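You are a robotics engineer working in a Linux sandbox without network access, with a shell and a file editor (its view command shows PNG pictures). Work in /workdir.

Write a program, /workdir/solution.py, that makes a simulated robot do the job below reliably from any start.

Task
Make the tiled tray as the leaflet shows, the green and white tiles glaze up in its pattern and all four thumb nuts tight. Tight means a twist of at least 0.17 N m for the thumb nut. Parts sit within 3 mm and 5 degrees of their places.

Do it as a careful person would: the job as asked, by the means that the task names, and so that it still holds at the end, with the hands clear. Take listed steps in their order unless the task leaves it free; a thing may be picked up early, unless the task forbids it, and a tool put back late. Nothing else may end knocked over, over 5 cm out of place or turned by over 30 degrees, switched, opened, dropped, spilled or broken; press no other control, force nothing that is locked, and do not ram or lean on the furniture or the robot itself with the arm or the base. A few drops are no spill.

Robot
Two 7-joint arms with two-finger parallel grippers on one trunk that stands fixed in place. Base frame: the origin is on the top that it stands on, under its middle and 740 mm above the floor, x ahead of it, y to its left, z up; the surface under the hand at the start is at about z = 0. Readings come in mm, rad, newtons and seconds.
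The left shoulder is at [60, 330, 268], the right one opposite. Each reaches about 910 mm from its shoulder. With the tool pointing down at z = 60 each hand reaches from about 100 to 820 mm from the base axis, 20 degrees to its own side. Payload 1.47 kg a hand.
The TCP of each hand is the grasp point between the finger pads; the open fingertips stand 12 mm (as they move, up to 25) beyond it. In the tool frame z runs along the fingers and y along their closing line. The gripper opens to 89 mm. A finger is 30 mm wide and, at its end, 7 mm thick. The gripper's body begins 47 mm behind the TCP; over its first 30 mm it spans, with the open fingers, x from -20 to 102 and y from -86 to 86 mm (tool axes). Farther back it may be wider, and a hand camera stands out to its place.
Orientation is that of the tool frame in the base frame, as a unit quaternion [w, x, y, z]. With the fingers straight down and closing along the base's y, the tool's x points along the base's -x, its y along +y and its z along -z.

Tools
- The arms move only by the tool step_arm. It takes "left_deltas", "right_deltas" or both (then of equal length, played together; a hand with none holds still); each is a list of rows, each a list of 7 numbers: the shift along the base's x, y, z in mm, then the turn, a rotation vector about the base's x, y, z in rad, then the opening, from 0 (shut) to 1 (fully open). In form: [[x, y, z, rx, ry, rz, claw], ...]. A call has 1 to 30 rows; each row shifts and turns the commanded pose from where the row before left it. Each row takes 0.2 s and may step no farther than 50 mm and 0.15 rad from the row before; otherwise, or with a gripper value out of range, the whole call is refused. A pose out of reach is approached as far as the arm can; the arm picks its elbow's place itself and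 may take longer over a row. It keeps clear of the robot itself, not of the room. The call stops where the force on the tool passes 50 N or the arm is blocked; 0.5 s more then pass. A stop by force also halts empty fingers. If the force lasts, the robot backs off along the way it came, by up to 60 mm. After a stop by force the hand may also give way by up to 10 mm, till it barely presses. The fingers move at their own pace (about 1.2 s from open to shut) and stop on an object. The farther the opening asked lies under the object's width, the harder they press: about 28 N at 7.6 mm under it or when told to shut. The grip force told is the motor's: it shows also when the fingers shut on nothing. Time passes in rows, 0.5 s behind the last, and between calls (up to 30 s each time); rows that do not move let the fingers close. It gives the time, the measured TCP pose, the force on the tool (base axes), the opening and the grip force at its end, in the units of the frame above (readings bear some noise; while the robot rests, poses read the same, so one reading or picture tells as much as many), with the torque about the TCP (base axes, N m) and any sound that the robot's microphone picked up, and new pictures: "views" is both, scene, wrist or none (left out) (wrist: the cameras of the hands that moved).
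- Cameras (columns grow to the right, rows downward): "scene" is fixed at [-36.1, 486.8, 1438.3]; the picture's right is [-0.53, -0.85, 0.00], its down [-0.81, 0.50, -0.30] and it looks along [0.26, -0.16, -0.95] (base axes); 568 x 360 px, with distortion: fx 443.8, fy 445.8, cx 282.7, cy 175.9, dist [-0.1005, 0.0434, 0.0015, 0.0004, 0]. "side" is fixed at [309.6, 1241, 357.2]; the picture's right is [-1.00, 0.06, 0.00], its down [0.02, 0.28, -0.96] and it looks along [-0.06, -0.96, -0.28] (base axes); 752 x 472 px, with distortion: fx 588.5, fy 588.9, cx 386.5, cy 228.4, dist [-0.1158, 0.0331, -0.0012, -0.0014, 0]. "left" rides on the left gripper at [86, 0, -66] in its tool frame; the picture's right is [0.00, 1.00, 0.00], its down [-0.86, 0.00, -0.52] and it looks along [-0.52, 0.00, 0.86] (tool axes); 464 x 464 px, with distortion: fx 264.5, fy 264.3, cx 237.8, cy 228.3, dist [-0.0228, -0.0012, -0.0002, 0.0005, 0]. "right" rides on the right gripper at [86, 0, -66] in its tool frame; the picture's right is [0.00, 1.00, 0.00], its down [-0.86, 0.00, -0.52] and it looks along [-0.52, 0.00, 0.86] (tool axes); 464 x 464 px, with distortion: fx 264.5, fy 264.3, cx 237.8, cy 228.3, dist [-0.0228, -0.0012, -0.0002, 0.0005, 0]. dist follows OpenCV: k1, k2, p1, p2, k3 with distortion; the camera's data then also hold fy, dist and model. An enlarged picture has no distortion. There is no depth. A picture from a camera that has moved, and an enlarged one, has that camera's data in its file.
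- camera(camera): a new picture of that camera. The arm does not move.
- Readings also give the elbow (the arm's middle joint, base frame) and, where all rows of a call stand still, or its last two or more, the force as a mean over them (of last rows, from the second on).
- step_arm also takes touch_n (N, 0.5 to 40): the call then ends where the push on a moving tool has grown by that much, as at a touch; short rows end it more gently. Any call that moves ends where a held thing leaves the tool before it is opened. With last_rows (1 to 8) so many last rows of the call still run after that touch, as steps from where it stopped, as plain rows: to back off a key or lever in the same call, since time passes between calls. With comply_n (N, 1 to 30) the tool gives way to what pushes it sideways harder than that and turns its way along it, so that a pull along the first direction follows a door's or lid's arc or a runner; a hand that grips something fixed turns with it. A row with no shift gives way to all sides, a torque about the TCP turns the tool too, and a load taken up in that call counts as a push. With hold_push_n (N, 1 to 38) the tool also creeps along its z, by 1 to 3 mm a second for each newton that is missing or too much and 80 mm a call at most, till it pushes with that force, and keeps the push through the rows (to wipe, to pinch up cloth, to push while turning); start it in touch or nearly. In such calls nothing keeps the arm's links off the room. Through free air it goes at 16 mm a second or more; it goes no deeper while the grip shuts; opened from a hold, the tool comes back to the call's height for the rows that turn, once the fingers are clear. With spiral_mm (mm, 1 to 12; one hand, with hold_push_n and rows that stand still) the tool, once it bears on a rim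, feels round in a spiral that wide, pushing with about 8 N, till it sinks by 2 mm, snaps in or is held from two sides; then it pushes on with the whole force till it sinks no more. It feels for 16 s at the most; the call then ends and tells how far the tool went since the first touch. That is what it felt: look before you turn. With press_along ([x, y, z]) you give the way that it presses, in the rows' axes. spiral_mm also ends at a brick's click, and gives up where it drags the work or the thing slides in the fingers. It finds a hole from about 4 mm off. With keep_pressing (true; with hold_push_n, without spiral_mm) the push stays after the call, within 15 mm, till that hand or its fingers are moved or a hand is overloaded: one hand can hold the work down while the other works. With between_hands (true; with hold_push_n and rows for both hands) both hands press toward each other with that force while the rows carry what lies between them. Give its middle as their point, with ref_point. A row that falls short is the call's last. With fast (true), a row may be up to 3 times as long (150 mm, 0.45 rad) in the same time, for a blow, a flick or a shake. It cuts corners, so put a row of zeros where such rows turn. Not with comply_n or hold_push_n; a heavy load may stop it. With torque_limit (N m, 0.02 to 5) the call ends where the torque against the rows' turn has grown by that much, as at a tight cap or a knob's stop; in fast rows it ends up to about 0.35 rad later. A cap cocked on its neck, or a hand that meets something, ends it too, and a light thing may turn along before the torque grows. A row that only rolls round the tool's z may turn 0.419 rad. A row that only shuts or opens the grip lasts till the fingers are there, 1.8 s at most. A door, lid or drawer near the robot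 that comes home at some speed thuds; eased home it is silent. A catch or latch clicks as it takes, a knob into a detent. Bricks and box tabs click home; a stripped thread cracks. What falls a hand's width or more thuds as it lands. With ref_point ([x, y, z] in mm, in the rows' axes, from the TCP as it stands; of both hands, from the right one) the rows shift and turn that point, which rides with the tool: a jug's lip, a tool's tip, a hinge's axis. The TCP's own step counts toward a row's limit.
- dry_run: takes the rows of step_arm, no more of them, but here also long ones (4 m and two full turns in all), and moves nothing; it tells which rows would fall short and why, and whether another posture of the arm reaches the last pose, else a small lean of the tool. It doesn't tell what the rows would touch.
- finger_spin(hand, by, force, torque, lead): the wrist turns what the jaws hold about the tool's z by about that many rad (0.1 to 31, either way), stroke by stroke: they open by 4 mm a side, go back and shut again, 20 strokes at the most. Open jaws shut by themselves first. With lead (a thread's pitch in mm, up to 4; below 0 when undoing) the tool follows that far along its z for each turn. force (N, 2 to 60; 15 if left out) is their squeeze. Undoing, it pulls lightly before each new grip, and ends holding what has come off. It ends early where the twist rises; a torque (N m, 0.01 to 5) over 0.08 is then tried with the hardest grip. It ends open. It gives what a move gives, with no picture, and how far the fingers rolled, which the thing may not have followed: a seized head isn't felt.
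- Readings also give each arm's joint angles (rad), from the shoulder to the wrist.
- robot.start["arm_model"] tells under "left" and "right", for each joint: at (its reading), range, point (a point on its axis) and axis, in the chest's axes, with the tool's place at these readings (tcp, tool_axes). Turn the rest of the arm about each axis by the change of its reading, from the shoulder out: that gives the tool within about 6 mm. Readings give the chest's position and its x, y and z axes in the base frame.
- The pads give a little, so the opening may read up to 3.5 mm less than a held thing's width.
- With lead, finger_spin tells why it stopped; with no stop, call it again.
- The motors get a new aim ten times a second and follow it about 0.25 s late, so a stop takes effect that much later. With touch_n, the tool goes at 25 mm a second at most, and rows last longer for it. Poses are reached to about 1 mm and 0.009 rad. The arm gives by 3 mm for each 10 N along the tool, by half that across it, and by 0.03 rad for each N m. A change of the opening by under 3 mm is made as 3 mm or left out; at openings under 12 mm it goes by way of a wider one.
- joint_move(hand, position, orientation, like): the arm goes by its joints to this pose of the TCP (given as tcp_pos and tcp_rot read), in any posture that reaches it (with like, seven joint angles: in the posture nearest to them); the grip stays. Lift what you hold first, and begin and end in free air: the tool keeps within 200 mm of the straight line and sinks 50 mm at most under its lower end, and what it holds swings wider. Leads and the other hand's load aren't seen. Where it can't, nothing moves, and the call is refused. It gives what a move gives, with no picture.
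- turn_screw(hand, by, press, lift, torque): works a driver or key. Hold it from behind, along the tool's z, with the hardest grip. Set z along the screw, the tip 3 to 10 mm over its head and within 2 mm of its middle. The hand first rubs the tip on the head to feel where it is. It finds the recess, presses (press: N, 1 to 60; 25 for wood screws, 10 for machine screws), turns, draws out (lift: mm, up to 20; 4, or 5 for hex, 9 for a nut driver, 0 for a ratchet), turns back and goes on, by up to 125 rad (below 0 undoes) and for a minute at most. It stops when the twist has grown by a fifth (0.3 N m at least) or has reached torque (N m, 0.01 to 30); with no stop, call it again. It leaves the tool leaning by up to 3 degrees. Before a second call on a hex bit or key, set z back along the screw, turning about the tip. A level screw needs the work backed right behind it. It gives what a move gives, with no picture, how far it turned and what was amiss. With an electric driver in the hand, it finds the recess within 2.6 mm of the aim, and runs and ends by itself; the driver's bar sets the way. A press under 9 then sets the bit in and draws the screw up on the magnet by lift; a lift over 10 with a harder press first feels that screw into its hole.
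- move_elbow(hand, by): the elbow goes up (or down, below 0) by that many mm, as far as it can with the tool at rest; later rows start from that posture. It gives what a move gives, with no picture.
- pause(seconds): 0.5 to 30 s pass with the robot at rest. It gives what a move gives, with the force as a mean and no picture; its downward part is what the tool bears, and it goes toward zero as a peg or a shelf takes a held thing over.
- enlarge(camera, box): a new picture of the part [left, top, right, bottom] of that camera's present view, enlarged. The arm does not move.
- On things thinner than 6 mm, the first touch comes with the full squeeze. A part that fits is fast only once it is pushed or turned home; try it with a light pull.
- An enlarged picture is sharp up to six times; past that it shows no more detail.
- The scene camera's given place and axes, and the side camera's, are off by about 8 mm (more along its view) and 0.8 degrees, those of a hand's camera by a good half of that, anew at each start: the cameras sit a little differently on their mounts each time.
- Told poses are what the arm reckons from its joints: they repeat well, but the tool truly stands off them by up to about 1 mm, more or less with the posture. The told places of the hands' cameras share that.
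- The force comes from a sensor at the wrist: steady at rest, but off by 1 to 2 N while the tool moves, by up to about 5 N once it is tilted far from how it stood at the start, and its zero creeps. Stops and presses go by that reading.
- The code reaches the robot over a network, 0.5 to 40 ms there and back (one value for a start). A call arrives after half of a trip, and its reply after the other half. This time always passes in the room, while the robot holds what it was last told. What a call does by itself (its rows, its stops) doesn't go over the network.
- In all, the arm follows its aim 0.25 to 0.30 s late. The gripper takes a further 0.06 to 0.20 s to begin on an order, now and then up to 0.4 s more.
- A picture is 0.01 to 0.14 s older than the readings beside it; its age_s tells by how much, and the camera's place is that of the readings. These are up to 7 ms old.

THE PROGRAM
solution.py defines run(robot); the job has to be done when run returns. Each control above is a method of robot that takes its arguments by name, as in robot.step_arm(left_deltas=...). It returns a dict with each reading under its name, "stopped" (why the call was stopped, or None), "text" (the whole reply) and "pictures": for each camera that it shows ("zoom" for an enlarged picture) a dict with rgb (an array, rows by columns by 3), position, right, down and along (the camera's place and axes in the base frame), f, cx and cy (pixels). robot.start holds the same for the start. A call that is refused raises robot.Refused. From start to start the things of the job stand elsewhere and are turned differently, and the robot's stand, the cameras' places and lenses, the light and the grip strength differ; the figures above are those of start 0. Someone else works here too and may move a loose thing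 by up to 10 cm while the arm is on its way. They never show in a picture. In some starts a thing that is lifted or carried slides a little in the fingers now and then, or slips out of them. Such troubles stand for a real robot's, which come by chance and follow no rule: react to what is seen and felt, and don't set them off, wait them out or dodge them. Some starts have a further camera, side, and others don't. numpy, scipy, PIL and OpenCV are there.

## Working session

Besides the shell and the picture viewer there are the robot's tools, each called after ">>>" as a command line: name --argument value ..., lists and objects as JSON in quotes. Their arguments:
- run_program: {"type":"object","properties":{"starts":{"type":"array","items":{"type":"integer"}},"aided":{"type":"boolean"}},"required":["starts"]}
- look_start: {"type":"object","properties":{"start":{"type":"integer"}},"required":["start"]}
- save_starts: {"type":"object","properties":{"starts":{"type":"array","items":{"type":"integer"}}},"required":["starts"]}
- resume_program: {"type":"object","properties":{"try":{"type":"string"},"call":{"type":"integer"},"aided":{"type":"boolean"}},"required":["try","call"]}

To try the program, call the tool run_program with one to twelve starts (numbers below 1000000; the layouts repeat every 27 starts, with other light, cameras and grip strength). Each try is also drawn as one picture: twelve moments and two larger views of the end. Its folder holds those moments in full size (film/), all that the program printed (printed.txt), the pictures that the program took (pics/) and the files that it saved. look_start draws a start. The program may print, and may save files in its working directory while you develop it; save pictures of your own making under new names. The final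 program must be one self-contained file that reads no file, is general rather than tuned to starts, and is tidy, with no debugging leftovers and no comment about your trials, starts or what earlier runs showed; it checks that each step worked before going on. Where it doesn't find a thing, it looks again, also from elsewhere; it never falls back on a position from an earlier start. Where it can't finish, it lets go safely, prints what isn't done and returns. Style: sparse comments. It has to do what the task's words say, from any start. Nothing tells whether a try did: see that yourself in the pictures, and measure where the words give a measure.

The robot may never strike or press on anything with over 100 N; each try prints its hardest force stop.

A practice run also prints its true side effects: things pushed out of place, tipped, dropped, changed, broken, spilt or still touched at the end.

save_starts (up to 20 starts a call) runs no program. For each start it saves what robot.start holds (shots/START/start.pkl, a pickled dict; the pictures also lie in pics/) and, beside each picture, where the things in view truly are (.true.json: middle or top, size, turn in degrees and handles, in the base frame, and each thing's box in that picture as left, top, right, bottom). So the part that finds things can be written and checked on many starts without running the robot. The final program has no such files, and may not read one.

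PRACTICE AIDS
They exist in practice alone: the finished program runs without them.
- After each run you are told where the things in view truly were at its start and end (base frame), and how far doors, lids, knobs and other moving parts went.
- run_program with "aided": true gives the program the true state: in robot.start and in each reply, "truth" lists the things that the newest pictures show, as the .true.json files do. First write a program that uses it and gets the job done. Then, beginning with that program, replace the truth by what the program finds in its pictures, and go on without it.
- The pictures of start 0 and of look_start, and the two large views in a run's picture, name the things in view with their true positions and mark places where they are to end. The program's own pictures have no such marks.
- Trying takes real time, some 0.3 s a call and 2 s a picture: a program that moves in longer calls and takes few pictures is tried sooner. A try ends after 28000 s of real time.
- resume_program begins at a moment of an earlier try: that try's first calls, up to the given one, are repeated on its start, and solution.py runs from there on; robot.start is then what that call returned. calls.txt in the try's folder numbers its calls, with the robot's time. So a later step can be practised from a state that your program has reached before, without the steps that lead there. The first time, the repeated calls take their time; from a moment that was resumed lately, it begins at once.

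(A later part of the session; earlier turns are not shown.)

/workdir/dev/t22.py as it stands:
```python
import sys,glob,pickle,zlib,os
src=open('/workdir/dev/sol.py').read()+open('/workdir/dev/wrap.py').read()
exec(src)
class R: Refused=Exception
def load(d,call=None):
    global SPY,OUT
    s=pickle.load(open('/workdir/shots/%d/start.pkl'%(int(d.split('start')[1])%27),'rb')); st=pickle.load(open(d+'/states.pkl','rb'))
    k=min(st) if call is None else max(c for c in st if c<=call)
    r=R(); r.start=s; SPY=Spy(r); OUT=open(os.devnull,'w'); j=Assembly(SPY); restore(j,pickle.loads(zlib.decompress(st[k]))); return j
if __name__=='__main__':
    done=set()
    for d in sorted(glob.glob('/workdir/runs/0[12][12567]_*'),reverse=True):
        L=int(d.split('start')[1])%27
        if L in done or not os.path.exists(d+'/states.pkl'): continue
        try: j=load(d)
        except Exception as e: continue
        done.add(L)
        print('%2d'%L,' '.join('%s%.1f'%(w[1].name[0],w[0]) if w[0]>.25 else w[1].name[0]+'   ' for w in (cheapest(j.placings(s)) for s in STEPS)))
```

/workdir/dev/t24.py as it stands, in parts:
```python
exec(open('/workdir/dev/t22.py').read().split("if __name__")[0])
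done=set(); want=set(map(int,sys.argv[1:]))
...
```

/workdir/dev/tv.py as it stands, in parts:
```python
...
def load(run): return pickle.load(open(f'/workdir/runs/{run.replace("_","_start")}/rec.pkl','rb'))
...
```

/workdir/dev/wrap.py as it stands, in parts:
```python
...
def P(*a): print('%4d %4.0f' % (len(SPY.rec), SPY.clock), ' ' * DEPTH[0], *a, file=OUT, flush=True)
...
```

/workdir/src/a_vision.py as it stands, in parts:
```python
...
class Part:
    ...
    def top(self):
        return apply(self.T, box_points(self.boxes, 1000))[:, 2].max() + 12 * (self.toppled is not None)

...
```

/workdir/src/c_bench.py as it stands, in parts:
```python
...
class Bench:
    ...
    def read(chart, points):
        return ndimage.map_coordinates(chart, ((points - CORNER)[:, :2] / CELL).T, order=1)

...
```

```bash
cd /workdir && dev/lg 024_59 0 52 | grep -E "go R|mount|calib" | cut -c1-130; dev/lg 024_59 64 70 | grep " go " | cut -c1-100;  dev/lg 024_59 93 103 | grep " go " | cut -c1-100; grep -h "mount" runs/024_*/out.txt | sed 's/  */ /g' | cut -d' ' -f4- | cut -c1-70 | paste - - ; grep RECOG runs/024_start59/out.txt | sed 's/  */ /g' | cut -c1-70 | head -24 | paste - -
```

```text
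8 calibrate L
12 go R (384.8,-229.5,330.0|-88.3) r340 roll1.3 rows11 risk 0.02 max 0.06 q35 [ 0.1 -0. ] elb 2
17 mount [-2.8 1.7 0.5 -2.4 6. 5.5] 0.98 b(253.6,343.3,0.0|10.1) 
18 calibrate R
18 go R (174.6,132.5,300.0|69.4) r477 roll3.0 rows20 risk 1.40 max 1.40 q35 [-0.1 -0. ] elb 14
21 go R (316.0,204.8,300.0|114.2) r593 roll-2.3 rows40 risk 0.12 max 0.54 q35 [0.3 0. ] elb 0
24 go R (315.4,204.5,300.0|114.0) r592 roll-2.3 rows1 risk 0.12 max 0.12 q35 [ 0.3 -0.1] elb 21
26 go R (302.6,297.0,170.0|136.6) r672 roll-2.0 rows4 risk 0.13 max 0.13 q35 [ 0.3 -0.1] elb 21
31 mount [-4.6 -7.6 -4. -9.5 0.4 -3.7] 0.70 b(257.8,344.9,0.0|10.3) 
32 go R (384.8,-229.5,330.0|122.7) r340 roll-1.3 rows15 risk 0.02 max 0.10 q35 [-0. 0.] elb 1
45 go R (256.2,-47.4,300.0|-147.2) r344 roll-0.4 rows12 risk 0.03 max 0.03 q35 [-0.3 -0.2] elb 55
47 go R (506.9,-216.7,300.0|167.8) r461 roll-0.5 rows8 risk 0.00 max 0.00 q35 [-0.2 -0.1] elb 31
51 go R (298.8,-256.1,330.0|170.7) r250 roll-0.5 rows5 risk 0.01 max 0.01 q35 [-0. 0.] elb 1
64 go R (452.5,-164.2,165.0|125.7) r426 roll-1.3 rows9 risk 0.31 max 0.31 q35 [0.1 0. ] elb 0
66 go R (456.6,-139.1,165.0|-144.1) r440 roll0.2 rows12 risk 0.00 max 0.41 q35 [0.1 0. ] elb 2
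68 go R (431.5,-135.1,165.0|-54.1) r420 roll1.7 rows12 risk 0.03 max 0.03 q35 [0.1 0. ] elb 1
70 go R (392.9,-93.0,300.0|-54.0) r409 roll1.6 rows4 risk 0.02 max 0.03 q35 [0.1 0. ] elb 2
95 go R (328.1,-36.1,165.0|116.8) r398 roll-1.9 rows21 risk 0.04 max 0.04 q35 [0.3 0.8] elb 19
99 go R (331.7,-6.5,165.0|-130.8) r422 roll-0.0 rows15 risk 0.00 max 0.03 q35 [0.3 0. ] elb 13
101 go R (302.9,-14.4,165.0|-18.3) r398 roll1.9 rows15 risk 0.04 max 0.04 q35 [0.2 0. ] elb 5
103 go R (379.7,-105.2,300.0|-40.9) r391 roll1.8 rows4 risk 0.03 max 0.03 q35 [0.1 0. ] elb 7
mount [-4.4 1.3 5.7 6.1 2.3 1.5] 0.71 b(377.9,314.9,0.0|82.0) 	mount [-0.7 1.5 -2. 0.7 -1. -2.7] 0.85 b(378.6,314.6,0.0|82.1) 
STOP step_arm stopped in row 7 (left hand): the torque grew by the amo	STOP step_arm stopped in row 8 (left hand): the torque grew by the amo
STOP step_arm stopped in row 4 (right hand): the torque grew by the am	STOP step_arm stopped in row 4 (left hand): the torque grew by the amo
mount [-0.1 -2.3 5.6 -8.7 0.9 -3.1] 0.70 b(320.0,306.2,0.0|81.2) 	mount [-2. -0.8 3.9 -5.4 -5.8 1.2] 0.98 b(321.3,307.4,0.0|81.4) 
mount [-1. 3.3 -1.8 -2.6 0.7 -5.7] 0.99 b(335.6,305.7,0.0|41.5) 	mount [ 1. -2.9 -4.8 -4.3 7.6 11.1] 0.72 b(334.3,306.1,0.0|41.2) 
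mount [ 0.2 -0.4 -1.6 -0.3 8.5 3.6] 0.94 b(363.4,329.0,0.0|5.5) 	mount [ 1.3 -8.5 -2. -14.3 -6. -3.1] 0.99 b(363.7,329.2,0.0|5.5) 
mount [-2.8 1.7 0.5 -2.4 6. 5.5] 0.98 b(253.6,343.3,0.0|10.1) 	mount [-4.6 -7.6 -4. -9.5 0.4 -3.7] 0.70 b(257.8,344.9,0.0|10.3) 
mount [ 5.7 -1.6 5.9 0. -2.1 -1.3] 0.79 b(314.1,263.6,0.0|0.4) 	mount [ 0.3 -0.6 7. 3.4 -0.4 1.1] 0.92 b(314.5,263.7,0.0|0.4) 
STOP step_arm stopped in row 8 (right hand): the torque grew by the am	STOP step_arm stopped in row 13 (left hand): the torque grew by the am
STOP step_arm stopped in row 5 (left hand): the torque grew by the amo	mount [ 2.2 -0.9 -7.8 -8.5 -3.5 -0.1] 0.78 b(457.9,-158.4,0.0|-0.6) 
mount [ 3.1 0. 1.6 -2.7 3.2 -10.6] 0.97 b(458.0,-158.0,0.0|-0.9) 	mount [-1.7 3.3 3.8 3.1 1.3 3.7] 0.95 b(275.2,249.7,0.0|-90.4) 
mount [-1.9 2.2 2.3 1.5 8. -3.2] 0.79 b(275.2,249.8,0.0|-90.2) 	STOP step_arm stopped in row 8 (right hand): the torque grew by the am
mount [ 2.6 -1.3 -4.9 -1.5 4.4 7.6] 0.96 b(226.1,142.2,0.0|-4.2) 	mount [ 3.9 -2.2 1.1 -5.1 -10.5 -0.4] 0.87 b(226.6,143.1,0.0|-4.1) 
mount [ 2.1 -0.3 -0.2 -1.8 4.7 -8. ] 0.71 b(261.3,203.0,0.0|-87.7) 	mount [ 1.2 -5.2 -9. -1.9 4.3 -0. ] 0.83 b(261.3,203.5,0.0|-87.8) 
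STOP step_arm stopped in row 4 (right hand): the torque grew by the am	mount [ 0.8 0.4 7.3 5.3 -3.1 2.1] 0.85 b(282.8,308.6,0.0|-22.2) 
mount [-1.2 -3.3 6.8 2.1 7.6 8.2] 0.69 b(283.1,308.3,0.0|-21.7) 	mount [ 1.1 -3.9 -2.9 -0.5 -3.1 19.1] 0.96 b(297.5,253.6,0.0|6.1) 
mount [ -0.5 -2.9 -6.9 0.7 0.2 -14.9] 0.99 b(297.3,254.7,0.0|7.2) 	
 70 124 RECOG 0.63 lr(437.2,-153.7,-10.1|80.5 t3.7) None 	 78 140 RECOG 0.69 lr(446.1,-155.3,2.9|86.2 t86.0) None 
 103 183 RECOG 0.54 lr(317.3,-17.1,2.4|134.9 t90.0) None 	 113 205 RECOG 0.65 lr(311.3,-15.8,-8.9|55.0 t85.2) None 
 137 257 RECOG 0.65 lr(329.9,-25.4,12.3|-129.6 t89.2) None 	 165 309 RECOG 0.65 lr(327.8,-27.7,13.1|-126.0 t87.2) None 
 201 385 RECOG 0.65 lr(311.1,-16.6,-7.1|69.9 t87.4) None 	 232 437 RECOG 0.65 lr(310.8,-16.2,-7.3|57.6 t85.7) None 
 262 498 RECOG 0.88 tn(364.4,-121.9,-2.4|29.5 t0.8) None 	 276 524 RECOG 0.60 lr(316.5,-16.6,1.9|-134.0 t89.0) None 
 304 582 RECOG 0.86 sr(188.8,-99.6,-6.7|78.2 t1.5) None 	 314 604 RECOG 0.65 lr(314.3,-12.7,-7.0|68.4 t88.2) None 
 355 699 RECOG 0.60 lr(316.9,-16.2,2.4|-148.7 t89.5) None 	 386 757 RECOG 0.66 lr(311.4,-15.8,-5.8|68.1 t87.6) None 
 415 820 RECOG 0.53 tn(358.3,-122.0,-14.9|-9.4 t0.9) None 	 426 849 RECOG 0.60 lr(316.7,-16.3,2.2|-140.7 t88.9) None 
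 463 953 RECOG 0.55 tn(358.6,-112.8,-0.3|-38.7 t89.1) None 	 473 974 RECOG 0.64 lr(312.8,-13.8,-5.8|53.4 t86.3) None 
 507 1046 RECOG 0.66 lr(311.8,-15.5,-6.1|61.6 t87.4) None 	 515 1064 RECOG 0.60 lr(316.6,-16.7,2.3|-139.7 t89.2) None 
 538 1117 RECOG 0.51 tn(357.1,-115.4,1.1|-20.6 t89.6) None 	 551 1145 RECOG 0.60 lr(316.4,-16.6,2.2|-141.6 t89.3) None 
 581 1199 RECOG 0.67 lr(311.7,-16.7,-7.1|57.7 t83.9) None 	 603 1247 RECOG 0.50 tn(373.3,-119.0,-3.9|179.1 t48.2) None 
```

```bash
cd /workdir && W=200 dev/lg 024_59 975 1012 "+ new\|- gone" | head -44; grep MISHAP runs/024_start59/out.txt | tail -n 9 | sed 's/  */ /g'
```

```text
976 examine lr(319.8,-50.4,0.0|-100.1)
976 go L (302.3,-54.2,165.0|12.3) r454 roll-1.9 rows38 risk 0.04 max 0.13 q35 [-0.2 0.6] elb 17
976 go R (400.0,-330.0,330.0|-123.9) r340 roll1.0 rows2 risk 2.32 max 2.32 q35 [-0.1 -0.1] elb 42
980 go L (330.1,-65.2,165.0|124.7) r479 roll0.0 rows15 risk 0.00 max 0.03 q35 [ 0. -0.] elb 1
982 go L (329.5,-35.3,165.0|-122.5) r454 roll1.9 rows15 risk 0.04 max 0.04 q35 [-0. -0.] elb 1
984 rummage [view] long rail -> [0.87290615 lr(326.8,-49.4,-4.0|80.2)] 
984 RECOG 0.94 lr(335.1,-53.9,7.4|79.3 t87.7) None 
984 examine -> True clutter 11
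984 move_aside lr(325.2,-52.2,6.7|79.9) [[L (-38.0,0.0,31.4|-0.0)]]
984 pick L lr(325.2,-52.2,6.7|79.9) (0.0,0.0,31.4|-0.0) 0 36.00
984 go L (325.2,-52.2,108.1|79.9) r465 roll-0.8 rows20 risk 0.01 max 0.03 q35 [-0. -0.] elb 1
989 touch (325.2,-52.2,38.1|79.9) 0 -> 0.60 F[ 0.2 -0.5 1.3] dev[ 0.4 -0.5 -1.5] open35.5
991 set_aside L [[L (-38.0,0.0,31.4|-0.0)]] []
991 go L (334.1,-216.6,91.7|-130.0 t55.0) r611 roll2.0 rows26 risk 0.04 max 0.04 q35 [ 0.1 -0. ] elb 4
993 KEY left hand  row 1 (row 1: the arm would meet the robot's body; short by 11.0 mm and 0.0 rad)
993 MISHAP the left hand did not get to its aim
993 free_hands
993 set_aside L
993 go L (389.6,-196.1,91.7|-100.7 t55.0) r621 roll2.4 rows4 risk 0.11 max 0.65 q35 [-1. 3.1] elb 174
994 KEY left hand  row 1 (row 1: the arm would meet the robot's body; short by 14.0 mm and 0.122 rad)
995 MISHAP the left hand did not get to its aim
995 free_hands
995 set_aside L
995 go L (514.2,623.6,91.7|-130.6 t55.0) r541 roll0.3 rows37 risk 0.25 max 2.90 q35 [-1. 3.1] elb 174
997 STOP step_arm stopped in row 7 (left hand): the held thing left the tool
997 MISHAP the part slipped out of the fingers
997 free_hands
997 forget lr(529.6,609.7,61.0|-130.7 t0.3)
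997 go L (313.8,376.1,170.0|-152.8) r258 roll0.3 rows12 risk 0.00 max 0.29 q35 [-2.5 0.8] elb 72
1000 unwind -> None [-0.2 -0.7 0. 2.8 0. 1. 0.3] (313.6,376.3,169.8|-152.7 t0.3)
1001 track -> True ['0.96/0.78/0.18'] b(253.3,345.2,0.0|-169.7) 
1001 go L (469.6,660.5,300.0|-40.2) r526 roll1.8 rows15 risk 0.05 max 0.05 q35 [0. 0.] elb 1
1003 rummage [view] long rail -> [0.83272374 lr(520.7,588.7,6.0|50.1)] 
1003 examine lr(520.7,588.7,6.0|50.1)
1003 go L (530.2,570.4,171.0|117.4) r528 roll-1.6 rows26 risk 0.03 max 0.05 q35 [-0.1 0. ] elb 3
1005 go L (534.1,604.4,171.0|-130.4) r548 roll0.3 rows15 risk 0.06 max 0.18 q35 [ 0.3 -0.1] elb 17
1007 go L (504.9,602.1,171.0|-40.3) r522 roll1.9 rows20 risk 0.17 max 0.17 q35 [ 0. -0.] elb 1
1009 rummage [view] long rail -> [0.9467176 lr(521.7,586.7,-4.0|50.1)] 
1009 RECOG 0.94 lr(522.7,587.6,18.5|-129.1 t1.2) None 
1009 examine -> True clutter 46
1009 go L (296.9,396.5,170.0|-130.3) r246 roll0.6 rows13 risk 0.00 max 0.06 q35 [-0.2 0. ] elb 9
1011 track -> True ['1.00/0.79/0.12'] b(253.7,345.5,0.0|-169.6) 
1011 put_in S1
1011 move_aside lr(522.6,587.8,6.7|50.9) [[L (-38.0,0.0,31.4|-0.0)]]
 876 1883 MISHAP no long rail was found
 993 2185 MISHAP the left hand did not get to its aim
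 995 2188 MISHAP the left hand did not get to its aim
 997 2200 MISHAP the part slipped out of the fingers
1144 2549 MISHAP the part slipped out of the fingers
1381 3014 MISHAP the left hand did not get to its aim
1398 3042 MISHAP the part slipped out of the fingers
1572 3362 MISHAP the part slipped out of the fingers
 if len(MISHAPS) > DEV.get('cap', 99): raise RuntimeError('cap')
```

```bash
cd /workdir && for s in 59 63; do echo == $s; sed 's/  */ /g' runs/024_start$s/out.txt | awk '/ go /{for(i=1;i<=NF;i++) if($i=="max" && $(i+1)>1.4) print}' | cut -c1-120 | grep -v "330.0|" ; done; W=200 dev/lg 024_63 296 312 "+ new\|- gone"; W=200 dev/lg 024_59 1372 1384 "+ new\|- gone"
```

```text
== 59
 430 866 go R (429.5,-311.3,300.0|-89.7) r370 roll1.5 rows12 risk 0.02 max 9.40 q35 [-0.4 -0.3] elb 162
 441 898 go R (-37.0,-155.0,300.0|-88.2) r200 roll-0.5 rows12 risk 4.47 max 7.39 q35 [-0.2 -0.1] elb 31
 446 913 go R (441.6,-235.4,300.0|91.8) r393 roll-1.8 rows25 risk 0.03 max 5.65 q35 [0.5 0.5] elb 308
 488 1004 go R (-104.2,-61.3,300.0|164.3) r315 roll-2.4 rows50 risk 2.62 max 7.42 q35 [0.2 0. ] elb 5
 926 2025 go R (439.5,-235.4,300.0|90.2) r391 roll-1.8 rows32 risk 0.03 max 9.26 q35 [-0.2 -0.2] elb 70
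 995 2188 go L (514.2,623.6,91.7|-130.6 t55.0) r541 roll0.3 rows37 risk 0.25 max 2.90 q35 [-1. 3.1] elb 174
1083 2403 go L (253.7,369.8,85.1|100.4) r198 roll-1.6 rows10 risk 2.16 max 2.16 q35 [-0.8 -0. ] elb 4
== 63
 34 52 go R (275.0,235.4,300.0|124.9) r605 roll-2.2 rows22 risk 0.12 max 7.39 q35 [-0.3 -0.3] elb 116
 125 199 go R (274.9,78.5,107.1|-67.8) r462 roll0.9 rows24 risk 1.65 max 1.65 q35 [-0.2 -0. ] elb 1
 132 213 go R (452.8,-182.8,85.1|89.5) r419 roll-1.9 rows31 risk 0.04 max 1.47 q35 [ 0.1 -0. ] elb 4
 145 236 go R (43.8,-124.3,107.1|108.0) r206 roll-2.9 rows23 risk 2.67 max 2.77 q35 [-0.5 -0. ] elb 8
 153 250 go R (222.6,138.9,85.5|-42.0 t0.3) r496 roll1.2 rows27 risk 0.20 max 3.30 q35 [0.4 0.4] elb 70
 223 365 go R (190.8,69.6,107.1|-67.4) r420 roll0.7 rows18 risk 0.61 max 1.54 q35 [-0.5 0. ] elb 2
 273 446 go L (201.6,128.9,89.3|47.7 t26.2) r246 roll-1.4 rows15 risk 0.12 max 1.75 q35 [ 0.4 -0.2] elb 49
 286 468 go L (397.2,-174.9,84.2|89.4) r607 roll-0.6 rows15 risk 0.03 max 1.67 q35 [-0. -0.] elb 4
 343 549 go L (132.0,-127.4,107.1|107.9) r463 roll0.2 rows14 risk 4.01 max 4.01 q35 [0. 0.] elb 3
 351 563 go L (517.7,-142.8,84.2|89.5) r658 roll-0.8 rows14 risk 0.07 max 3.07 q35 [ 0.5 -0.2] elb 32
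296 drag gt(368.0,-183.8,10.0|88.8) (381.2,-183.2,10.0|89.2)
297 go L (368.0,-183.8,80.3|178.8) r599 roll1.0 rows12 risk 0.03 max 0.03 q35 [ 0. -0.] elb 1
297 go R (400.1,-330.0,330.0|-116.2) r340 roll1.1 rows2 risk 0.01 max 0.01 q35 [-0.2 -0.1] elb 57
301 touch (368.0,-183.8,41.0|178.8) 4 -> -0.18 F[-0.4 0.4 0.9] dev[-0.2 -0.4 -3.7] open55.2
304 go R (458.8,-138.8,170.0|-93.7) r442 roll1.1 rows6 risk 0.01 max 0.01 q35 [-0.2 -0.1] elb 40
305 go L (400.1,330.0,330.0|-122.9) r340 roll1.0 rows15 risk 0.01 max 0.02 q35 [-0.3 0.2] elb 34
306 STOP step_arm stopped in row 15 (left hand): the arm was blocked
307 MISHAP the left hand did not get to its aim
307 free_hands
307 go R (458.8,-138.8,170.0|-93.7) r442 roll1.1 rows6 risk 0.01 max 0.01 q35 [-0.2 -0.1] elb 40
307 go L (310.1,330.0,330.0|-123.0) r250 roll1.0 rows7 risk 0.02 max 0.09 q35 [-0.4 -0.1] elb 28
308 STOP step_arm stopped in row 5 (left hand): the arm was blocked (forearm on something outside)
309 free_hands
309 go R (458.8,-138.8,170.0|-93.7) r442 roll1.1 rows6 risk 0.01 max 0.01 q35 [-0.2 -0.1] elb 40
309 go L (384.9,229.5,330.0|-140.3) r340 roll1.0 rows3 risk 0.01 max 0.01 q35 [-0.4 -0.1] elb 28
312 unwind -> None [ 0.3 -0.5 0. 2.2 0. 1.4 1. ] (384.2,229.9,330.2|-140.1)
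1372 set_aside L [[R (0.0,0.0,25.1|-0.0)]] []
1373 gauge_load L -> ['0.58/0.62/1.20', '0.58/0.62/1.20', '0.58/0.62/1.20'] grasp(25.9,0.9,-44.9|0.1 t25.6) 
1373 go L (326.1,-192.9,90.3|146.4 t25.6) r587 roll0.5 rows29 risk 0.17 max 0.17 q35 [-0.4 -0.4] elb 35
1376 touch (326.1,-192.9,29.3|146.4 t25.6) 6 -> 0.48 F[-1.4 -1.3 0.7] dev[0.2 0.1 2. ] open48.6
1379 pick R gt(290.2,-170.0,0.0|146.6) (0.0,0.0,25.1|-0.0) 0 67.00
1379 go R (290.2,-170.0,95.1|146.6) r280 roll-1.2 rows9 risk 0.01 max 0.02 q35 [-0.1 -0.1] elb 21
1379 go L (3.2,573.5,330.0|-47.8) r250 roll0.5 rows33 risk 0.00 max 0.07 q35 [ 0.6 -0.3] elb 54
1380 KEY left hand  row 2 (row 2: the arm would meet the other arm; short by 32.0 mm and 0.017 rad)
1381 MISHAP the left hand did not get to its aim
1381 free_hands
1381 go L (305.2,168.8,170.0|169.0) r293 roll0.4 rows10 risk 0.00 max 0.03 q35 [ 0.9 -0.5] elb 79
1384 unwind -> None [ 0.6 -0.6 0. 2.7 -0. 1. 0.4] (305.7,169.5,170.2|169.1)
```

View /workdir/runs/024_start63/film.png

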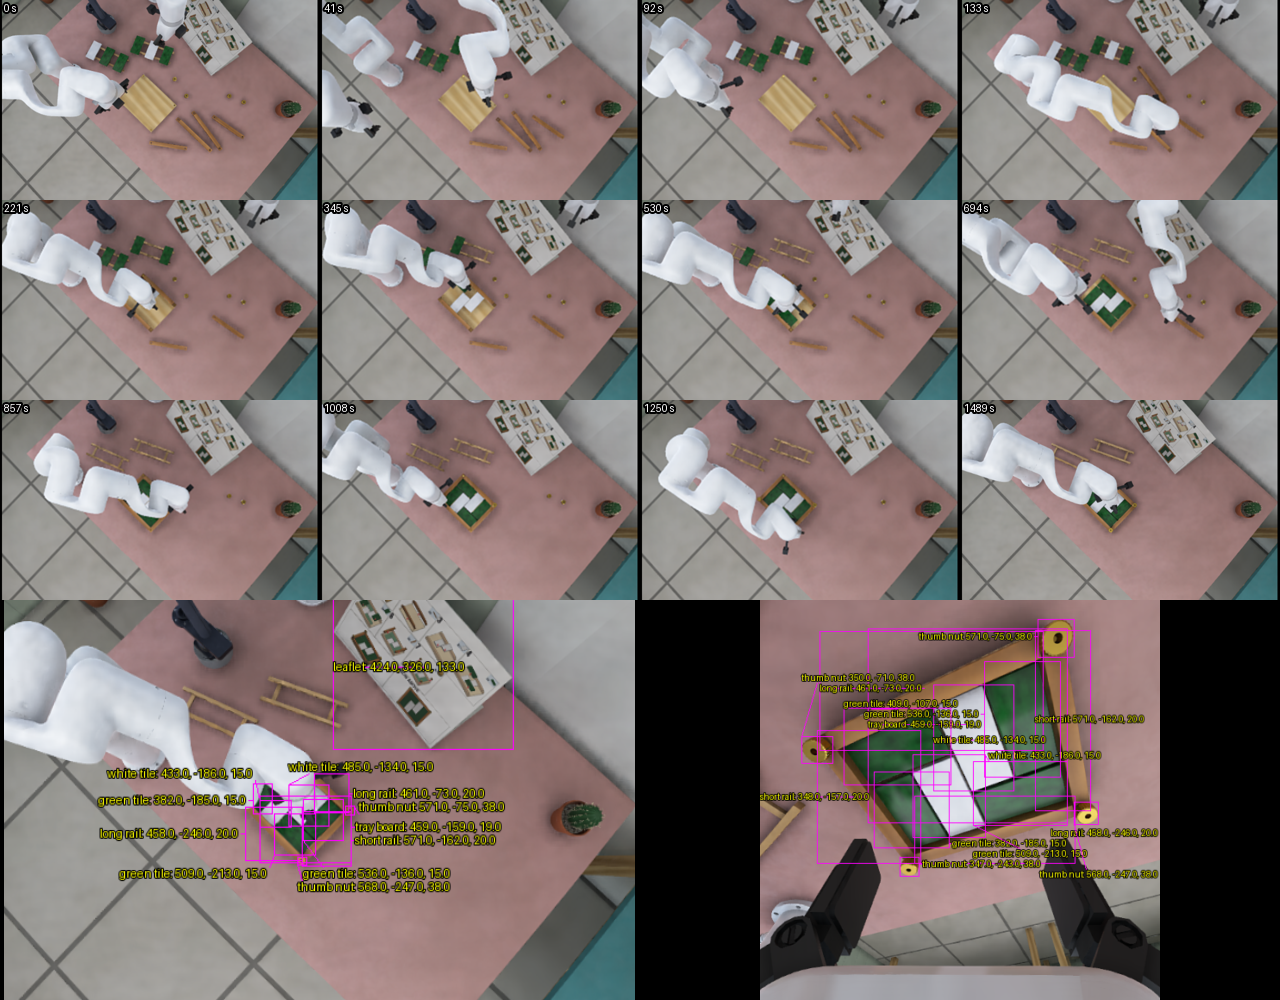

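```bash
cd /workdir && python3 -c "
import pickle,cv2,numpy as np
s=pickle.load(open('shots/9/start.pkl','rb')); P=s['pictures']
print(s['left_tcp_pos'],s['left_elbow'],s['right_tcp_pos'],P['side']['position'],P['scene']['position'],P['scene']['right'],P['scene']['down'])
ims=[cv2.resize(np.array(P[k]['rgb']),None,fx=400/len(P[k]['rgb']),fy=400/len(P[k]['rgb'])) for k in ('side','scene')]
cv2.imwrite('dev/a.png',np.hstack(ims)[...,::-1])"; sed -n 305,309p runs/024_start63/calls.txt | cut -c1-250; sed 's/  */ /g' runs/024_start63/out.txt | grep "go L.*330.0|" | cut -c1-110; grep -h -B1 "was blocked" runs/0*/out.txt | grep " go " | sed 's/  */ /g' | cut -c1-110
```

```text
[451.1, 103.0, 277.1] [82.8, 314.9, 563.9] [402.0, -229.3, 297.0] [1458.6 -946.5  532.6] [ 486.2 -324.1 1162.8] [0.9819 0.1893 0.    ] [ 0.1834 -0.9515 -0.2469]
305 499.1 s step_arm
306 503.9 s step_arm
307 505.9 s step_arm
308 507.4 s step_arm
309 509.1 s step_arm
 5 2 go L (400.1,330.0,330.0|105.5) r340 roll-1.3 rows14 risk 0.33 max 0.35 q35 [-0. -0.] elb 2
 305 499 go L (400.1,330.0,330.0|-122.9) r340 roll1.0 rows15 risk 0.01 max 0.02 q35 [-0.3 0.2] elb 34
 307 506 go L (310.1,330.0,330.0|-123.0) r250 roll1.0 rows7 risk 0.02 max 0.09 q35 [-0.4 -0.1] elb 28
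 309 509 go L (384.9,229.5,330.0|-140.3) r340 roll1.0 rows3 risk 0.01 max 0.01 q35 [-0.4 -0.1] elb 28
 364 587 go L (298.9,403.9,330.0|150.2) r250 roll-0.8 rows18 risk 0.01 max 0.03 q35 [ 0.4 -0.3] elb 38
 472 748 go L (298.9,403.9,330.0|166.9) r250 roll-0.5 rows20 risk 0.00 max 0.01 q35 [ 0.4 -0.3] elb 50
 586 1103 go L (298.9,403.9,330.0|-140.4) r250 roll0.4 rows17 risk 0.00 max 0.00 q35 [-0.1 -0.2] elb 1
 691 1454 go L (298.9,403.9,330.0|160.1) r250 roll-0.6 rows20 risk 0.00 max 0.01 q35 [ 0.5 -0.2] elb 43
 32 47 go L (-118.4,183.9,300.0|105.9) r230 roll1.2 rows15 risk 0.09 max 3.07 q35 [-0.2 -0.1] elb 55
 376 591 go L (310.0,329.9,330.0|150.3) r250 roll-0.5 rows17 risk 0.00 max 0.01 q35 [2.5 0.5] elb 82
 381 601 go L (310.0,329.9,330.0|150.7) r250 roll-0.5 rows5 risk 0.00 max 0.00 q35 [ 2.4 -0.3] elb 105
 384 605 go L (310.0,329.9,330.0|150.8) r250 roll-0.5 rows5 risk 0.00 max 0.00 q35 [ 2.4 -0.3] elb 99
 387 609 go L (310.0,329.9,330.0|150.5) r250 roll-0.5 rows5 risk 0.00 max 0.00 q35 [ 2.5 -0.3] elb 90
 390 613 go L (310.0,329.9,330.0|150.4) r250 roll-0.5 rows4 risk 0.00 max 0.00 q35 [ 2.6 -0.3] elb 83
 393 618 go L (310.0,329.9,330.0|150.6) r250 roll-0.5 rows4 risk 0.00 max 0.00 q35 [ 2.6 -0.3] elb 81
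 40 58 go L (-119.4,183.6,300.0|105.5) r231 roll1.2 rows29 risk 0.07 max 7.66 q35 [-0. -0.] elb 5
 131 200 go L (784.5,204.1,94.4|153.7 t25.8) r735 roll-0.3 rows18 risk 0.05 max 0.54 q35 [-0.4 -0.2] elb 62
 221 348 go L (400.0,329.9,330.0|-105.5) r340 roll1.3 rows13 risk 0.02 max 1.32 q35 [-0.7 0.5] elb 55
 264 415 go R (400.0,-330.1,330.0|105.6) r340 roll-1.3 rows3 risk 1.07 max 1.07 q35 [0.1 0. ] elb 18
 271 422 go L (310.0,329.9,330.0|-166.4) r250 roll0.2 rows15 risk 0.00 max 0.00 q35 [-0.3 0.1] elb 9
 53 93 go L (310.0,329.9,330.0|135.3) r250 roll-0.8 rows12 risk 0.01 max 0.01 q35 [0. 0.] elb 4
 305 499 go L (400.1,330.0,330.0|-122.9) r340 roll1.0 rows15 risk 0.01 max 0.02 q35 [-0.3 0.2] elb 34
 307 506 go L (310.1,330.0,330.0|-123.0) r250 roll1.0 rows7 risk 0.02 max 0.09 q35 [-0.4 -0.1] elb 28
```

View /workdir/dev/a.png

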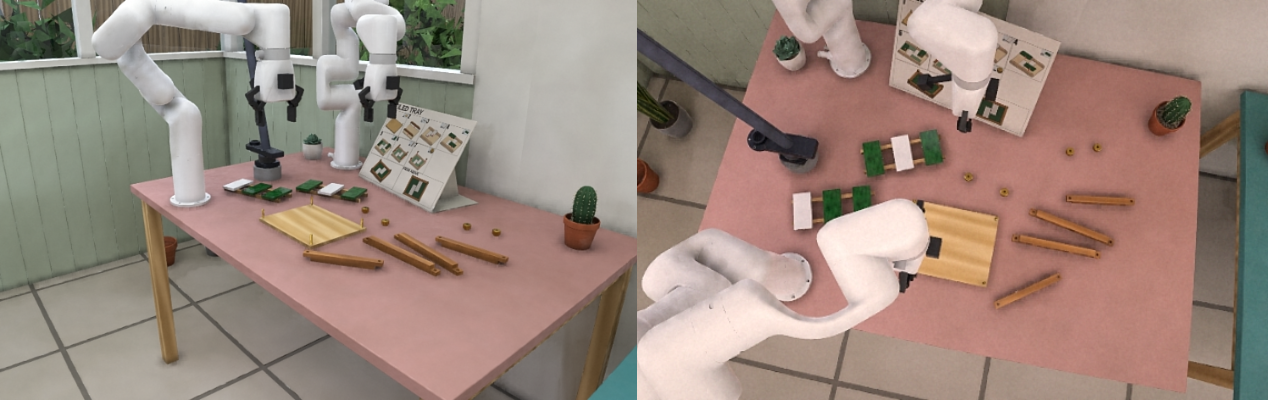

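```bash
cd /workdir && grep "was blocked" runs/0*/out.txt | sed 's/  */ /g; s/runs.//; s/.out.txt//; s/STOP step_arm stopped in//; s/; the comm.*//' | cut -c1-150; cat > dev/t26.py <<'E'
exec(open('/workdir/dev/t22.py').read().split("if __name__")[0])
j=load('/workdir/runs/'+sys.argv[1].replace('_','_start'),int(sys.argv[2])); b=j.bench
for x in range(-200,1001,100):
    ys=b.cells[(x+400)//10][b.top[(x+400)//10]][:,1]
    if len(ys): print(x,ys.min(),ys.max(),end=' | ')
E
python3 dev/t26.py 024_63 305; echo; python3 - <<'E'
import pickle,numpy as np
s=pickle.load(open('/workdir/shots/9/start.pkl','rb')); p=s['pictures']['scene']; k=len(p['rgb'])/400
for n,(u,v) in dict(a=(1200,80),b=(1060,55),c=(775,12),d=(1187,391),e=(705,235)).items():
    u=(u-637)*k; v*=k; d=np.array(p['along'])+np.array(p['right'])*(u-p['cx'])/p['f']*1.03+np.array(p['down'])*(v-p['cy'])/p['f']*1.03; print(n,np.round(p['position']-d*p['position'][2]/d[2]))
E
```

```text
015_start9: 33 51  row 12 (left hand): the arm was blocked (upper arm on something outside)
015_start9: 377 596  row 14 (left hand): the arm was blocked (forearm on something outside)
015_start9: 382 604  row 2 (left hand): the arm was blocked (forearm on something outside)
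015_start9: 385 608  row 2 (left hand): the arm was blocked (forearm on something outside)
015_start9: 388 613  row 2 (left hand): the arm was blocked (forearm on something outside)
015_start9: 391 617  row 2 (left hand): the arm was blocked (forearm on something outside)
015_start9: 394 621  row 2 (left hand): the arm was blocked (forearm on something outside)
016_start9: 41 65  row 25 (left hand): the arm was blocked (upper arm on something outside)
016_start9: 135 209  row 5 (left hand): the arm was blocked
016_start9: 222 353  row 13 (left hand): the arm was blocked (forearm on something outside)
016_start9: 266 418  row 3 (left hand): the arm was blocked (arm near the other arm)
016_start9: 272 426  row 13 (left hand): the arm was blocked (forearm on something outside)
022_start36: 54 97  row 9 (left hand): the arm was blocked
022_start36: 618 1137  row 3 (left hand): the arm was blocked
024_start63: 306 504  row 15 (left hand): the arm was blocked
024_start63: 308 507  row 5 (left hand): the arm was blocked (forearm on something outside)
-200 -420 270 | -100 -420 370 | 0 -420 470 | 100 -420 500 | 200 -420 500 | 300 -420 500 | 400 -420 500 | 500 -420 500 | 600 -420 500 | 700 -420 500 | 800 -420 500 | 900 -420 500 | 1000 -420 500 | 
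a [1110.  470.    0.]
b [678. 475.   0.]
c [-240.  456.    0.]
d [1118. -425.    0.]
e [-221. -275.    0.]
```

```bash
cd /workdir && W=150 dev/lg 024_77 372 500 " go \|unwind\|rummage\|track.*True\|free_hands\|examine [a-z]" | head -70
```

```text
372 put_in S7
372 pick L gt(457.5,494.8,12.0|6.8) (0.0,0.0,25.1|-0.0) 3.14 67.00
377 touch (457.4,496.4,37.1|-173.3) 0 -> -0.04 F[ 0.2 -0.1 0.7] dev[ 0.8 1. -8.1] open66.9
381 gauge_load L -> ['1.00/0.68/0.18'] grasp(1.0,1.2,-28.1|-0.1 t0.4) 
383 STOP step_arm stopped in row 2 (left hand): the held thing left the tool
383 MISHAP the part slipped out of the fingers
383 forget gt(426.0,84.6,48.2|-156.6)
395 RECOG 0.89 gt(427.5,80.8,10.9|22.9 t7.6) None 
395 examine -> True clutter 0
397 move_aside gt(427.5,80.9,11.3|22.9 t7.6) []
397 pick R gt(427.5,80.9,11.3|22.9 t7.6) (0.0,0.0,25.1|-0.0) 3.14 67.00
405 touch (426.1,83.9,36.2|-157.1 t7.6) 0 -> 0.16 F[ 0.2 -0.1 0.4] dev[-0.3 0.8 3.2] open67.6
406 STOP step_arm stopped in row 1 (right hand): the held thing left the tool
406 MISHAP the right hand did not get to its aim
413 move_aside gt(427.5,80.9,11.3|-157.1 t7.6) []
413 pick L gt(427.5,80.9,11.3|-157.1 t7.6) (15.4,0.0,25.1|-0.0) 3.14 57.00
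422 touch (440.3,89.9,36.3|22.9 t7.6) 0 -> 2.41 F[ 0.3 -0.2 0.7] dev[ 0.1 -0. 3.5] open56.6
423 forget gt(427.5,80.9,11.3|22.9 t7.6)
423 MISHAP the fingers missed the green tile
435 RECOG 0.87 gt(429.2,75.3,10.7|24.4 t6.5) None 
435 examine -> True clutter 0
437 move_aside gt(430.2,77.1,10.7|24.7 t6.5) []
437 loosen gt(430.2,77.1,10.7|24.7 t6.5)
437 drag gt(430.2,77.1,10.7|24.7 t6.5) (435.2,66.3,12.1|24.7 t6.5)
440 touch (428.6,80.3,41.5|114.8 t6.5) 4 -> 0.58 F[ 0.2 -0.4 1. ] dev[-0.1 -0.1 -6.7] open55.5
443 MISHAP neither hand can take the green tile
451 RECOG 0.77 gt(433.5,68.7,10.7|27.5 t4.9) None 
451 examine -> True clutter 0
453 move_aside gt(433.6,70.2,10.7|27.6 t4.9) []
453 pick L gt(433.6,70.2,10.7|27.6 t4.9) (30.8,0.0,25.1|-0.0) 3.14 67.00
458 touch (406.4,55.6,35.8|-152.5 t4.9) 0 -> 0.25 F[ 0.1 -0.2 0.5] dev[-0.5 -0.7 0.8] open66.9
460 set_aside L None []
461 gauge_load L -> ['0.54/0.76/0.09', '0.54/0.76/0.09', '0.54/0.76/0.09'] grasp(-30.8,-0.0,-25.1|-0.0) 
466 touch (352.7,-124.2,25.1|-152.4) 6 -> 3.06 F[-0.1 -0.2 0.8] dev[-0.1 -1.2 -0.2] open49.0
469 put_in S7
469 pick L gt(379.9,-111.1,0.0|-152.5) (0.0,0.0,25.1|-0.0) 0 67.00
474 touch (379.9,-111.6,25.1|-152.6) 0 -> 0.26 F[ 0.1 -0.3 0.3] dev[ 0.2 0.2 -3.5] open65.4
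478 gauge_load L -> ['1.00/0.67/0.17'] grasp(0.2,1.1,-26.0|-0.0) 
478 MISHAP the green tile has slid too far in the fingers
478 set_aside L
479 gauge_load L -> ['1.00/0.67/0.17'] grasp(0.2,1.1,-26.0|-0.0) 
482 touch (140.4,-18.9,26.0|173.2) 6 -> -0.69 F[ 0.4 -0.5 -0.1] dev[0.8 0.1 0.4] open49.0
489 put_in S7
489 pick L gt(140.9,-20.0,0.0|173.2) (0.0,0.0,25.1|-0.0) 0 67.00
494 touch (141.1,-19.5,25.1|173.1) 0 -> 0.46 F[ 0.2 -0.5 0.1] dev[-0.7 0.4 -2.9] open66.9
497 STOP step_arm stopped in row 19 (left hand): the held thing left the tool
497 MISHAP the part slipped out of the fingers
497 forget gt(407.5,107.6,59.5|23.5)
```

```bash
cd /workdir && sed 's/  */ /g' runs/024_start77/out.txt | awk '($1==371||$1==372||$1==397||$1==413||$1==437||$1==453||$1==489) && /confirm/ && / [wg]t/ {for(i=1;i<=NF;i++) if($i~/^rel/) printf "%s%s ",(p!=$1?"\n"$1" ":""),$i; p=$1}' | sed 's/,10.0|/|/g; s/rel//g'; echo; W=130 dev/lg 024_77 498 790 " go \|unwind\|rummage\|track.*True\|free_hands\|examine\|touch\|STOP\|put_in\|gauge" | head -70
```

```text
372 (-27.0,-24.8|-90.3) (24.3,25.3|-89.3) (-52.1,51.7|-0.3) (51.8,-51.1|179.8) (-76.6,-25.0|-90.2) 
397 (-26.2,-25.0|-90.1) (24.3,24.9|-89.7) (-52.0,51.7|-0.4) (51.2,-50.9|-179.7) (-76.7,-25.3|-89.9) 
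413 (-26.3,-24.9|-90.1) (35.1,25.5|-89.6) (-52.0,51.7|-0.5) (51.1,-50.8|-180.0) (-76.6,-25.1|-89.7) 
437 (-26.2,-25.0|-90.1) (37.4,26.0|-91.1) (-52.0,51.7|-0.4) (51.2,-50.9|-179.9) (-76.7,-25.2|-89.9) 
453 (-26.3,-25.0|-90.1) (37.5,25.9|-91.2) (-52.0,51.7|-0.4) (51.4,-51.0|-180.0) (-76.7,-25.3|-89.9) 
489 (-26.3,-25.1|-90.2) (37.7,25.9|-91.2) (-51.9,51.7|-0.5) (51.6,-51.1|180.0) (-76.7,-25.3|-89.9) 
507 RECOG 0.88 gt(410.4,106.9,18.5|17.0 t4.2) None 
509 move_aside gt(410.4,106.9,19.0|17.0) []
509 pick R gt(410.4,106.9,19.0|17.0) (0.0,0.0,25.1|-0.0) 0 67.00
519 set_aside R None []
526 pick R gt(500.0,-49.5,0.0|-132.6) (0.0,0.0,25.1|-0.0) 0 67.00
535 MISHAP the green tile has slid too far in the fingers
535 set_aside R
547 pick L gt(140.0,100.2,0.0|-97.4) (0.0,0.0,25.1|-0.0) 3.14 67.00
559 MISHAP the green tile has slid too far in the fingers
560 set_aside L
573 pick L gt(169.9,-140.5,0.0|113.3) (0.0,0.0,25.1|-0.0) 0 67.00
582 MISHAP the green tile has slid too far in the fingers
582 set_aside L
594 pick R gt(379.7,-199.7,0.0|23.1) (0.0,0.0,25.1|-0.0) 3.14 67.00
606 MISHAP the green tile has slid too far in the fingers
607 set_aside R
609 MISHAP the part slipped out of the fingers
609 forget gt(386.4,-91.4,58.9|-3.8 t0.4)
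615 - gone tn(428.4,-22.9,0.0|80.0) 
615 + new gt(392.7,-32.2,12.0|175.8) 
621 RECOG 0.92 tn(488.1,90.8,20.0|-0.3) None 
627 RECOG 0.83 gt(393.1,-32.5,9.6|0.9 t14.2) None 
629 move_aside tn(488.1,90.8,3.0|-126.7) []
629 pick L tn(488.1,90.8,3.0|-126.7) (-13.3,0.0,30.6|-0.0 t14.3) 4.71 40.00
637 set_aside L None []
639 MISHAP the part slipped out of the fingers
639 forget tn(500.0,-20.9,55.4|113.1)
645 track -> False ['0.03/0.64/1.07'] b(366.6,156.2,0.0|-66.4) 
645 relocate_tray
647 track 20 -> False ['0.40/0.35/0.83'] b(321.6,61.2,0.0|17.6) 
649 track 20 -> False ['0.44/0.81/0.66'] b(351.6,51.2,0.0|-66.4) 
654 - gone gt(393.1,-32.5,9.6|0.9 t14.2) 
654 + new gt(410.5,-87.5,12.0|16.1) 
668 RECOG 0.96 tn(443.4,-43.2,17.5|17.4 t89.5) None 
674 RECOG 0.86 gt(411.1,-88.9,9.1|17.9 t12.3) None 
676 confirm lr(417.7,63.7,10.0|106.6) -> False ['0.14/0.54/0.61'] rel(0.0,86.6,10.0|-180.0) 
678 track -> False ['0.65/0.58/0.11'] b(334.6,39.0,0.0|-73.4) 
678 relocate_tray
682 track -> False ['0.61/0.53/0.15'] b(334.0,39.0,0.0|-73.4) 
682 relocate_tray
684 track 20 -> False ['0.40/0.57/0.61'] b(324.0,59.0,0.0|-157.4) 
686 move_aside tn(453.0,-40.2,8.4|17.4) []
686 pick R tn(453.0,-40.2,8.4|17.4) (-13.3,0.0,30.6|-0.0 t14.3) 4.71 40.00
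688 forget tn(453.0,-40.2,8.4|-72.6)
688 MISHAP the thumb nut is no longer where it was
692 + new sr(442.4,64.6,0.0|117.0) 
698 RECOG 0.82 tn(441.6,-50.2,-14.4|-0.0) None 
704 RECOG 0.89 sr(449.7,49.5,27.3|-62.0 t7.2) None 
708 confirm lr(417.7,63.9,10.0|106.6) -> False ['0.37/0.56/0.63'] rel(0.0,86.6,10.0|-180.0) 
710 confirm lr(417.8,63.9,10.0|106.6) -> False ['0.51/0.55/0.70'] rel(0.0,86.6,10.0|-180.0) 
715 confirm lr(417.6,64.3,10.0|106.1) -> False ['0.47/0.71/0.64'] rel(0.0,86.6,10.0|180.0) 
715 move_aside sr(448.2,49.7,9.0|117.6 t2.6) []
715 pick L sr(448.2,49.7,9.0|117.6 t2.6) (-68.6,0.0,35.6|-0.0 t14.3) 0 26.00
723 set_aside L None []
729 move_aside gt(412.1,-85.6,9.1|16.7 t12.3) []
729 pick R gt(412.1,-85.6,9.1|16.7 t12.3) (0.0,0.0,25.1|-0.0) 3.14 67.00
740 set_aside R None []
757 RECOG 0.74 sr(154.7,-40.0,7.6|-95.9 t89.1) None 
757 pick R gt(380.8,-200.0,0.0|137.5) (0.0,0.0,25.1|-0.0) 0 67.00
768 MISHAP the part slipped out of the fingers
768 forget gt(384.8,-86.3,59.1|174.2)
772 + new gt(401.1,-87.3,12.0|168.2) 
778 RECOG 0.80 gt(399.8,-90.6,6.2|165.8 t11.1) None 
780 confirm lr(418.3,64.0,10.0|106.6) -> False ['0.15/0.70/0.55'] rel(0.0,86.6,10.0|180.0) 
782 confirm lr(417.6,63.9,10.0|106.6) -> False ['0.15/0.93/0.69'] rel(0.0,86.6,10.0|180.0) 
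786 confirm lr(417.1,64.5,10.0|106.2) -> False ['0.07/0.94/1.14'] rel(0.0,86.6,10.0|180.0) 
786 Traceback (most recent call last):
```

```bash
cd /workdir && W=150 dev/lg 024_57 186 226 "unwind\|rummage\|free_hands" | head -30; sed 's/  */ /g' runs/024_start57/out.txt | awk '($1>170&&$1<450) && /confirm/ {for(i=1;i<=NF;i++) if($i~/^rel/) printf "%s%s ",(p!=$1?"\n"$1" ":""),$i; p=$1}' | sed 's/,10.0|/|/g; s/rel//g'; echo; grep " haul" runs/024_start57/out.txt
```

```text
186 touch (463.1,534.0,37.1|-175.0) 0 -> -0.04 F[-0.3 0.1 0.3] dev[-0.1 0.8 2.7] open66.7
188 set_aside L [[R (44.0,0.0,25.1|-0.0)]] []
189 gauge_load L -> ['1.00/0.65/0.21'] grasp(0.0,0.2,-24.9|-0.2) 
189 go L (290.0,-49.7,83.9|-174.6) r444 roll1.1 rows26 risk 0.01 max 0.03 q35 [-0.2 0.1] elb 11
189 go R (400.0,-330.1,330.0|-106.0) r340 roll1.3 rows3 risk 3.33 max 3.33 q35 [-0.2 -0.1] elb 36
193 touch (290.0,-49.7,24.9|-174.6) 6 -> 0.04 F[-0.3 0. 0.9] dev[0. 0.5 4.3] open48.7
196 pick R gt(290.2,-49.4,0.0|-174.6) (44.0,0.0,25.1|-0.0) 0 67.00
196 go R (246.4,-53.6,95.1|-174.6) r333 roll-0.9 rows12 risk 0.01 max 0.02 q35 [-0.3 -0.2] elb 56
196 go L (77.7,579.3,330.0|-29.7) r250 roll1.1 rows23 risk 0.01 max 0.01 q35 [ 0.6 -0.1] elb 27
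204 touch (253.0,-55.5,25.1|-174.8) 0 -> 0.06 F[-0.1 0.2 0.2] dev[0.1 0.4 2.5] open67.7
206 go R (433.5,232.9,86.2|-16.4) r676 roll1.9 rows20 risk 0.12 max 0.12 q35 [0.4 0.1] elb 26
208 gauge_load R -> ['1.00/0.79/0.08'] grasp(-44.3,3.1,-28.5|0.5 t1.1) 
208 track -> True ['0.93/0.20/0.25'] b(333.6,304.2,0.0|163.4) 
214 touch (450.7,212.4,37.7|-17.2 t1.1) 3 -> 5.45 F[-0.2 0.5 0.8] dev[-0.2 0. -1.6] open49.2
214 circle 0.80
216 touch (450.7,212.4,37.7|-17.2 t1.1) 3 -> 5.35 F[0.1 0.7 1. ] dev[-0.7 -0.3 -1.6] open49.2
217 go R (429.5,233.7,88.8|-17.2 t1.1) r674 roll1.9 rows1 risk 0.12 max 0.12 q35 [ 0.6 -0.5] elb 67
219 gauge_load R -> ['1.00/0.79/0.07'] grasp(-44.3,3.2,-28.6|0.4 t1.2) 
219 track -> True ['0.93/0.26/0.26'] b(333.5,304.4,0.0|163.3) 
225 touch (450.5,212.3,37.7|-17.1 t1.2) 3 -> 5.33 F[0. 0.5 0.9] dev[ 0. -0. 2.2] open49.2
225 circle 0.80

171 (0.0,-86.6|0.0) (0.0,86.6|180.0) (-25.7,-24.7|-89.8) (26.0,24.2|-90.1) 
181 (0.0,-86.6|-0.0) (-0.0,86.6|180.0) (-25.8,-24.6|-89.5) (25.9,24.7|-90.1) 
274 (-0.0,-86.6|0.0) (-0.0,86.6|180.0) (-25.8,-24.0|-89.5) (25.4,25.5|-89.7) 
276 (-0.0,-86.6|-0.0) 
354 (0.0,-86.6|0.0) (-0.0,86.6|180.0) (-25.9,-24.3|-89.6) (25.4,25.2|-89.8) 
356 (0.0,-86.6|-0.0) 
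434 (0.0,-86.6|0.0) (-0.0,86.6|180.0) (-25.8,-24.5|-89.7) (25.3,25.1|-89.9) 
444 (-0.0,-86.6|0.0) (-0.0,86.6|180.0) (-25.3,-24.4|-89.9) (25.6,25.5|-90.0) 
 171  298  haul (335.3,299.0,0.0|163.1)
 434  766  haul (336.9,329.8,0.0|140.2)
 559  994  haul (338.1,360.6,0.0|117.9)
 684 1218  haul (341.3,331.0,0.0|95.7)
```

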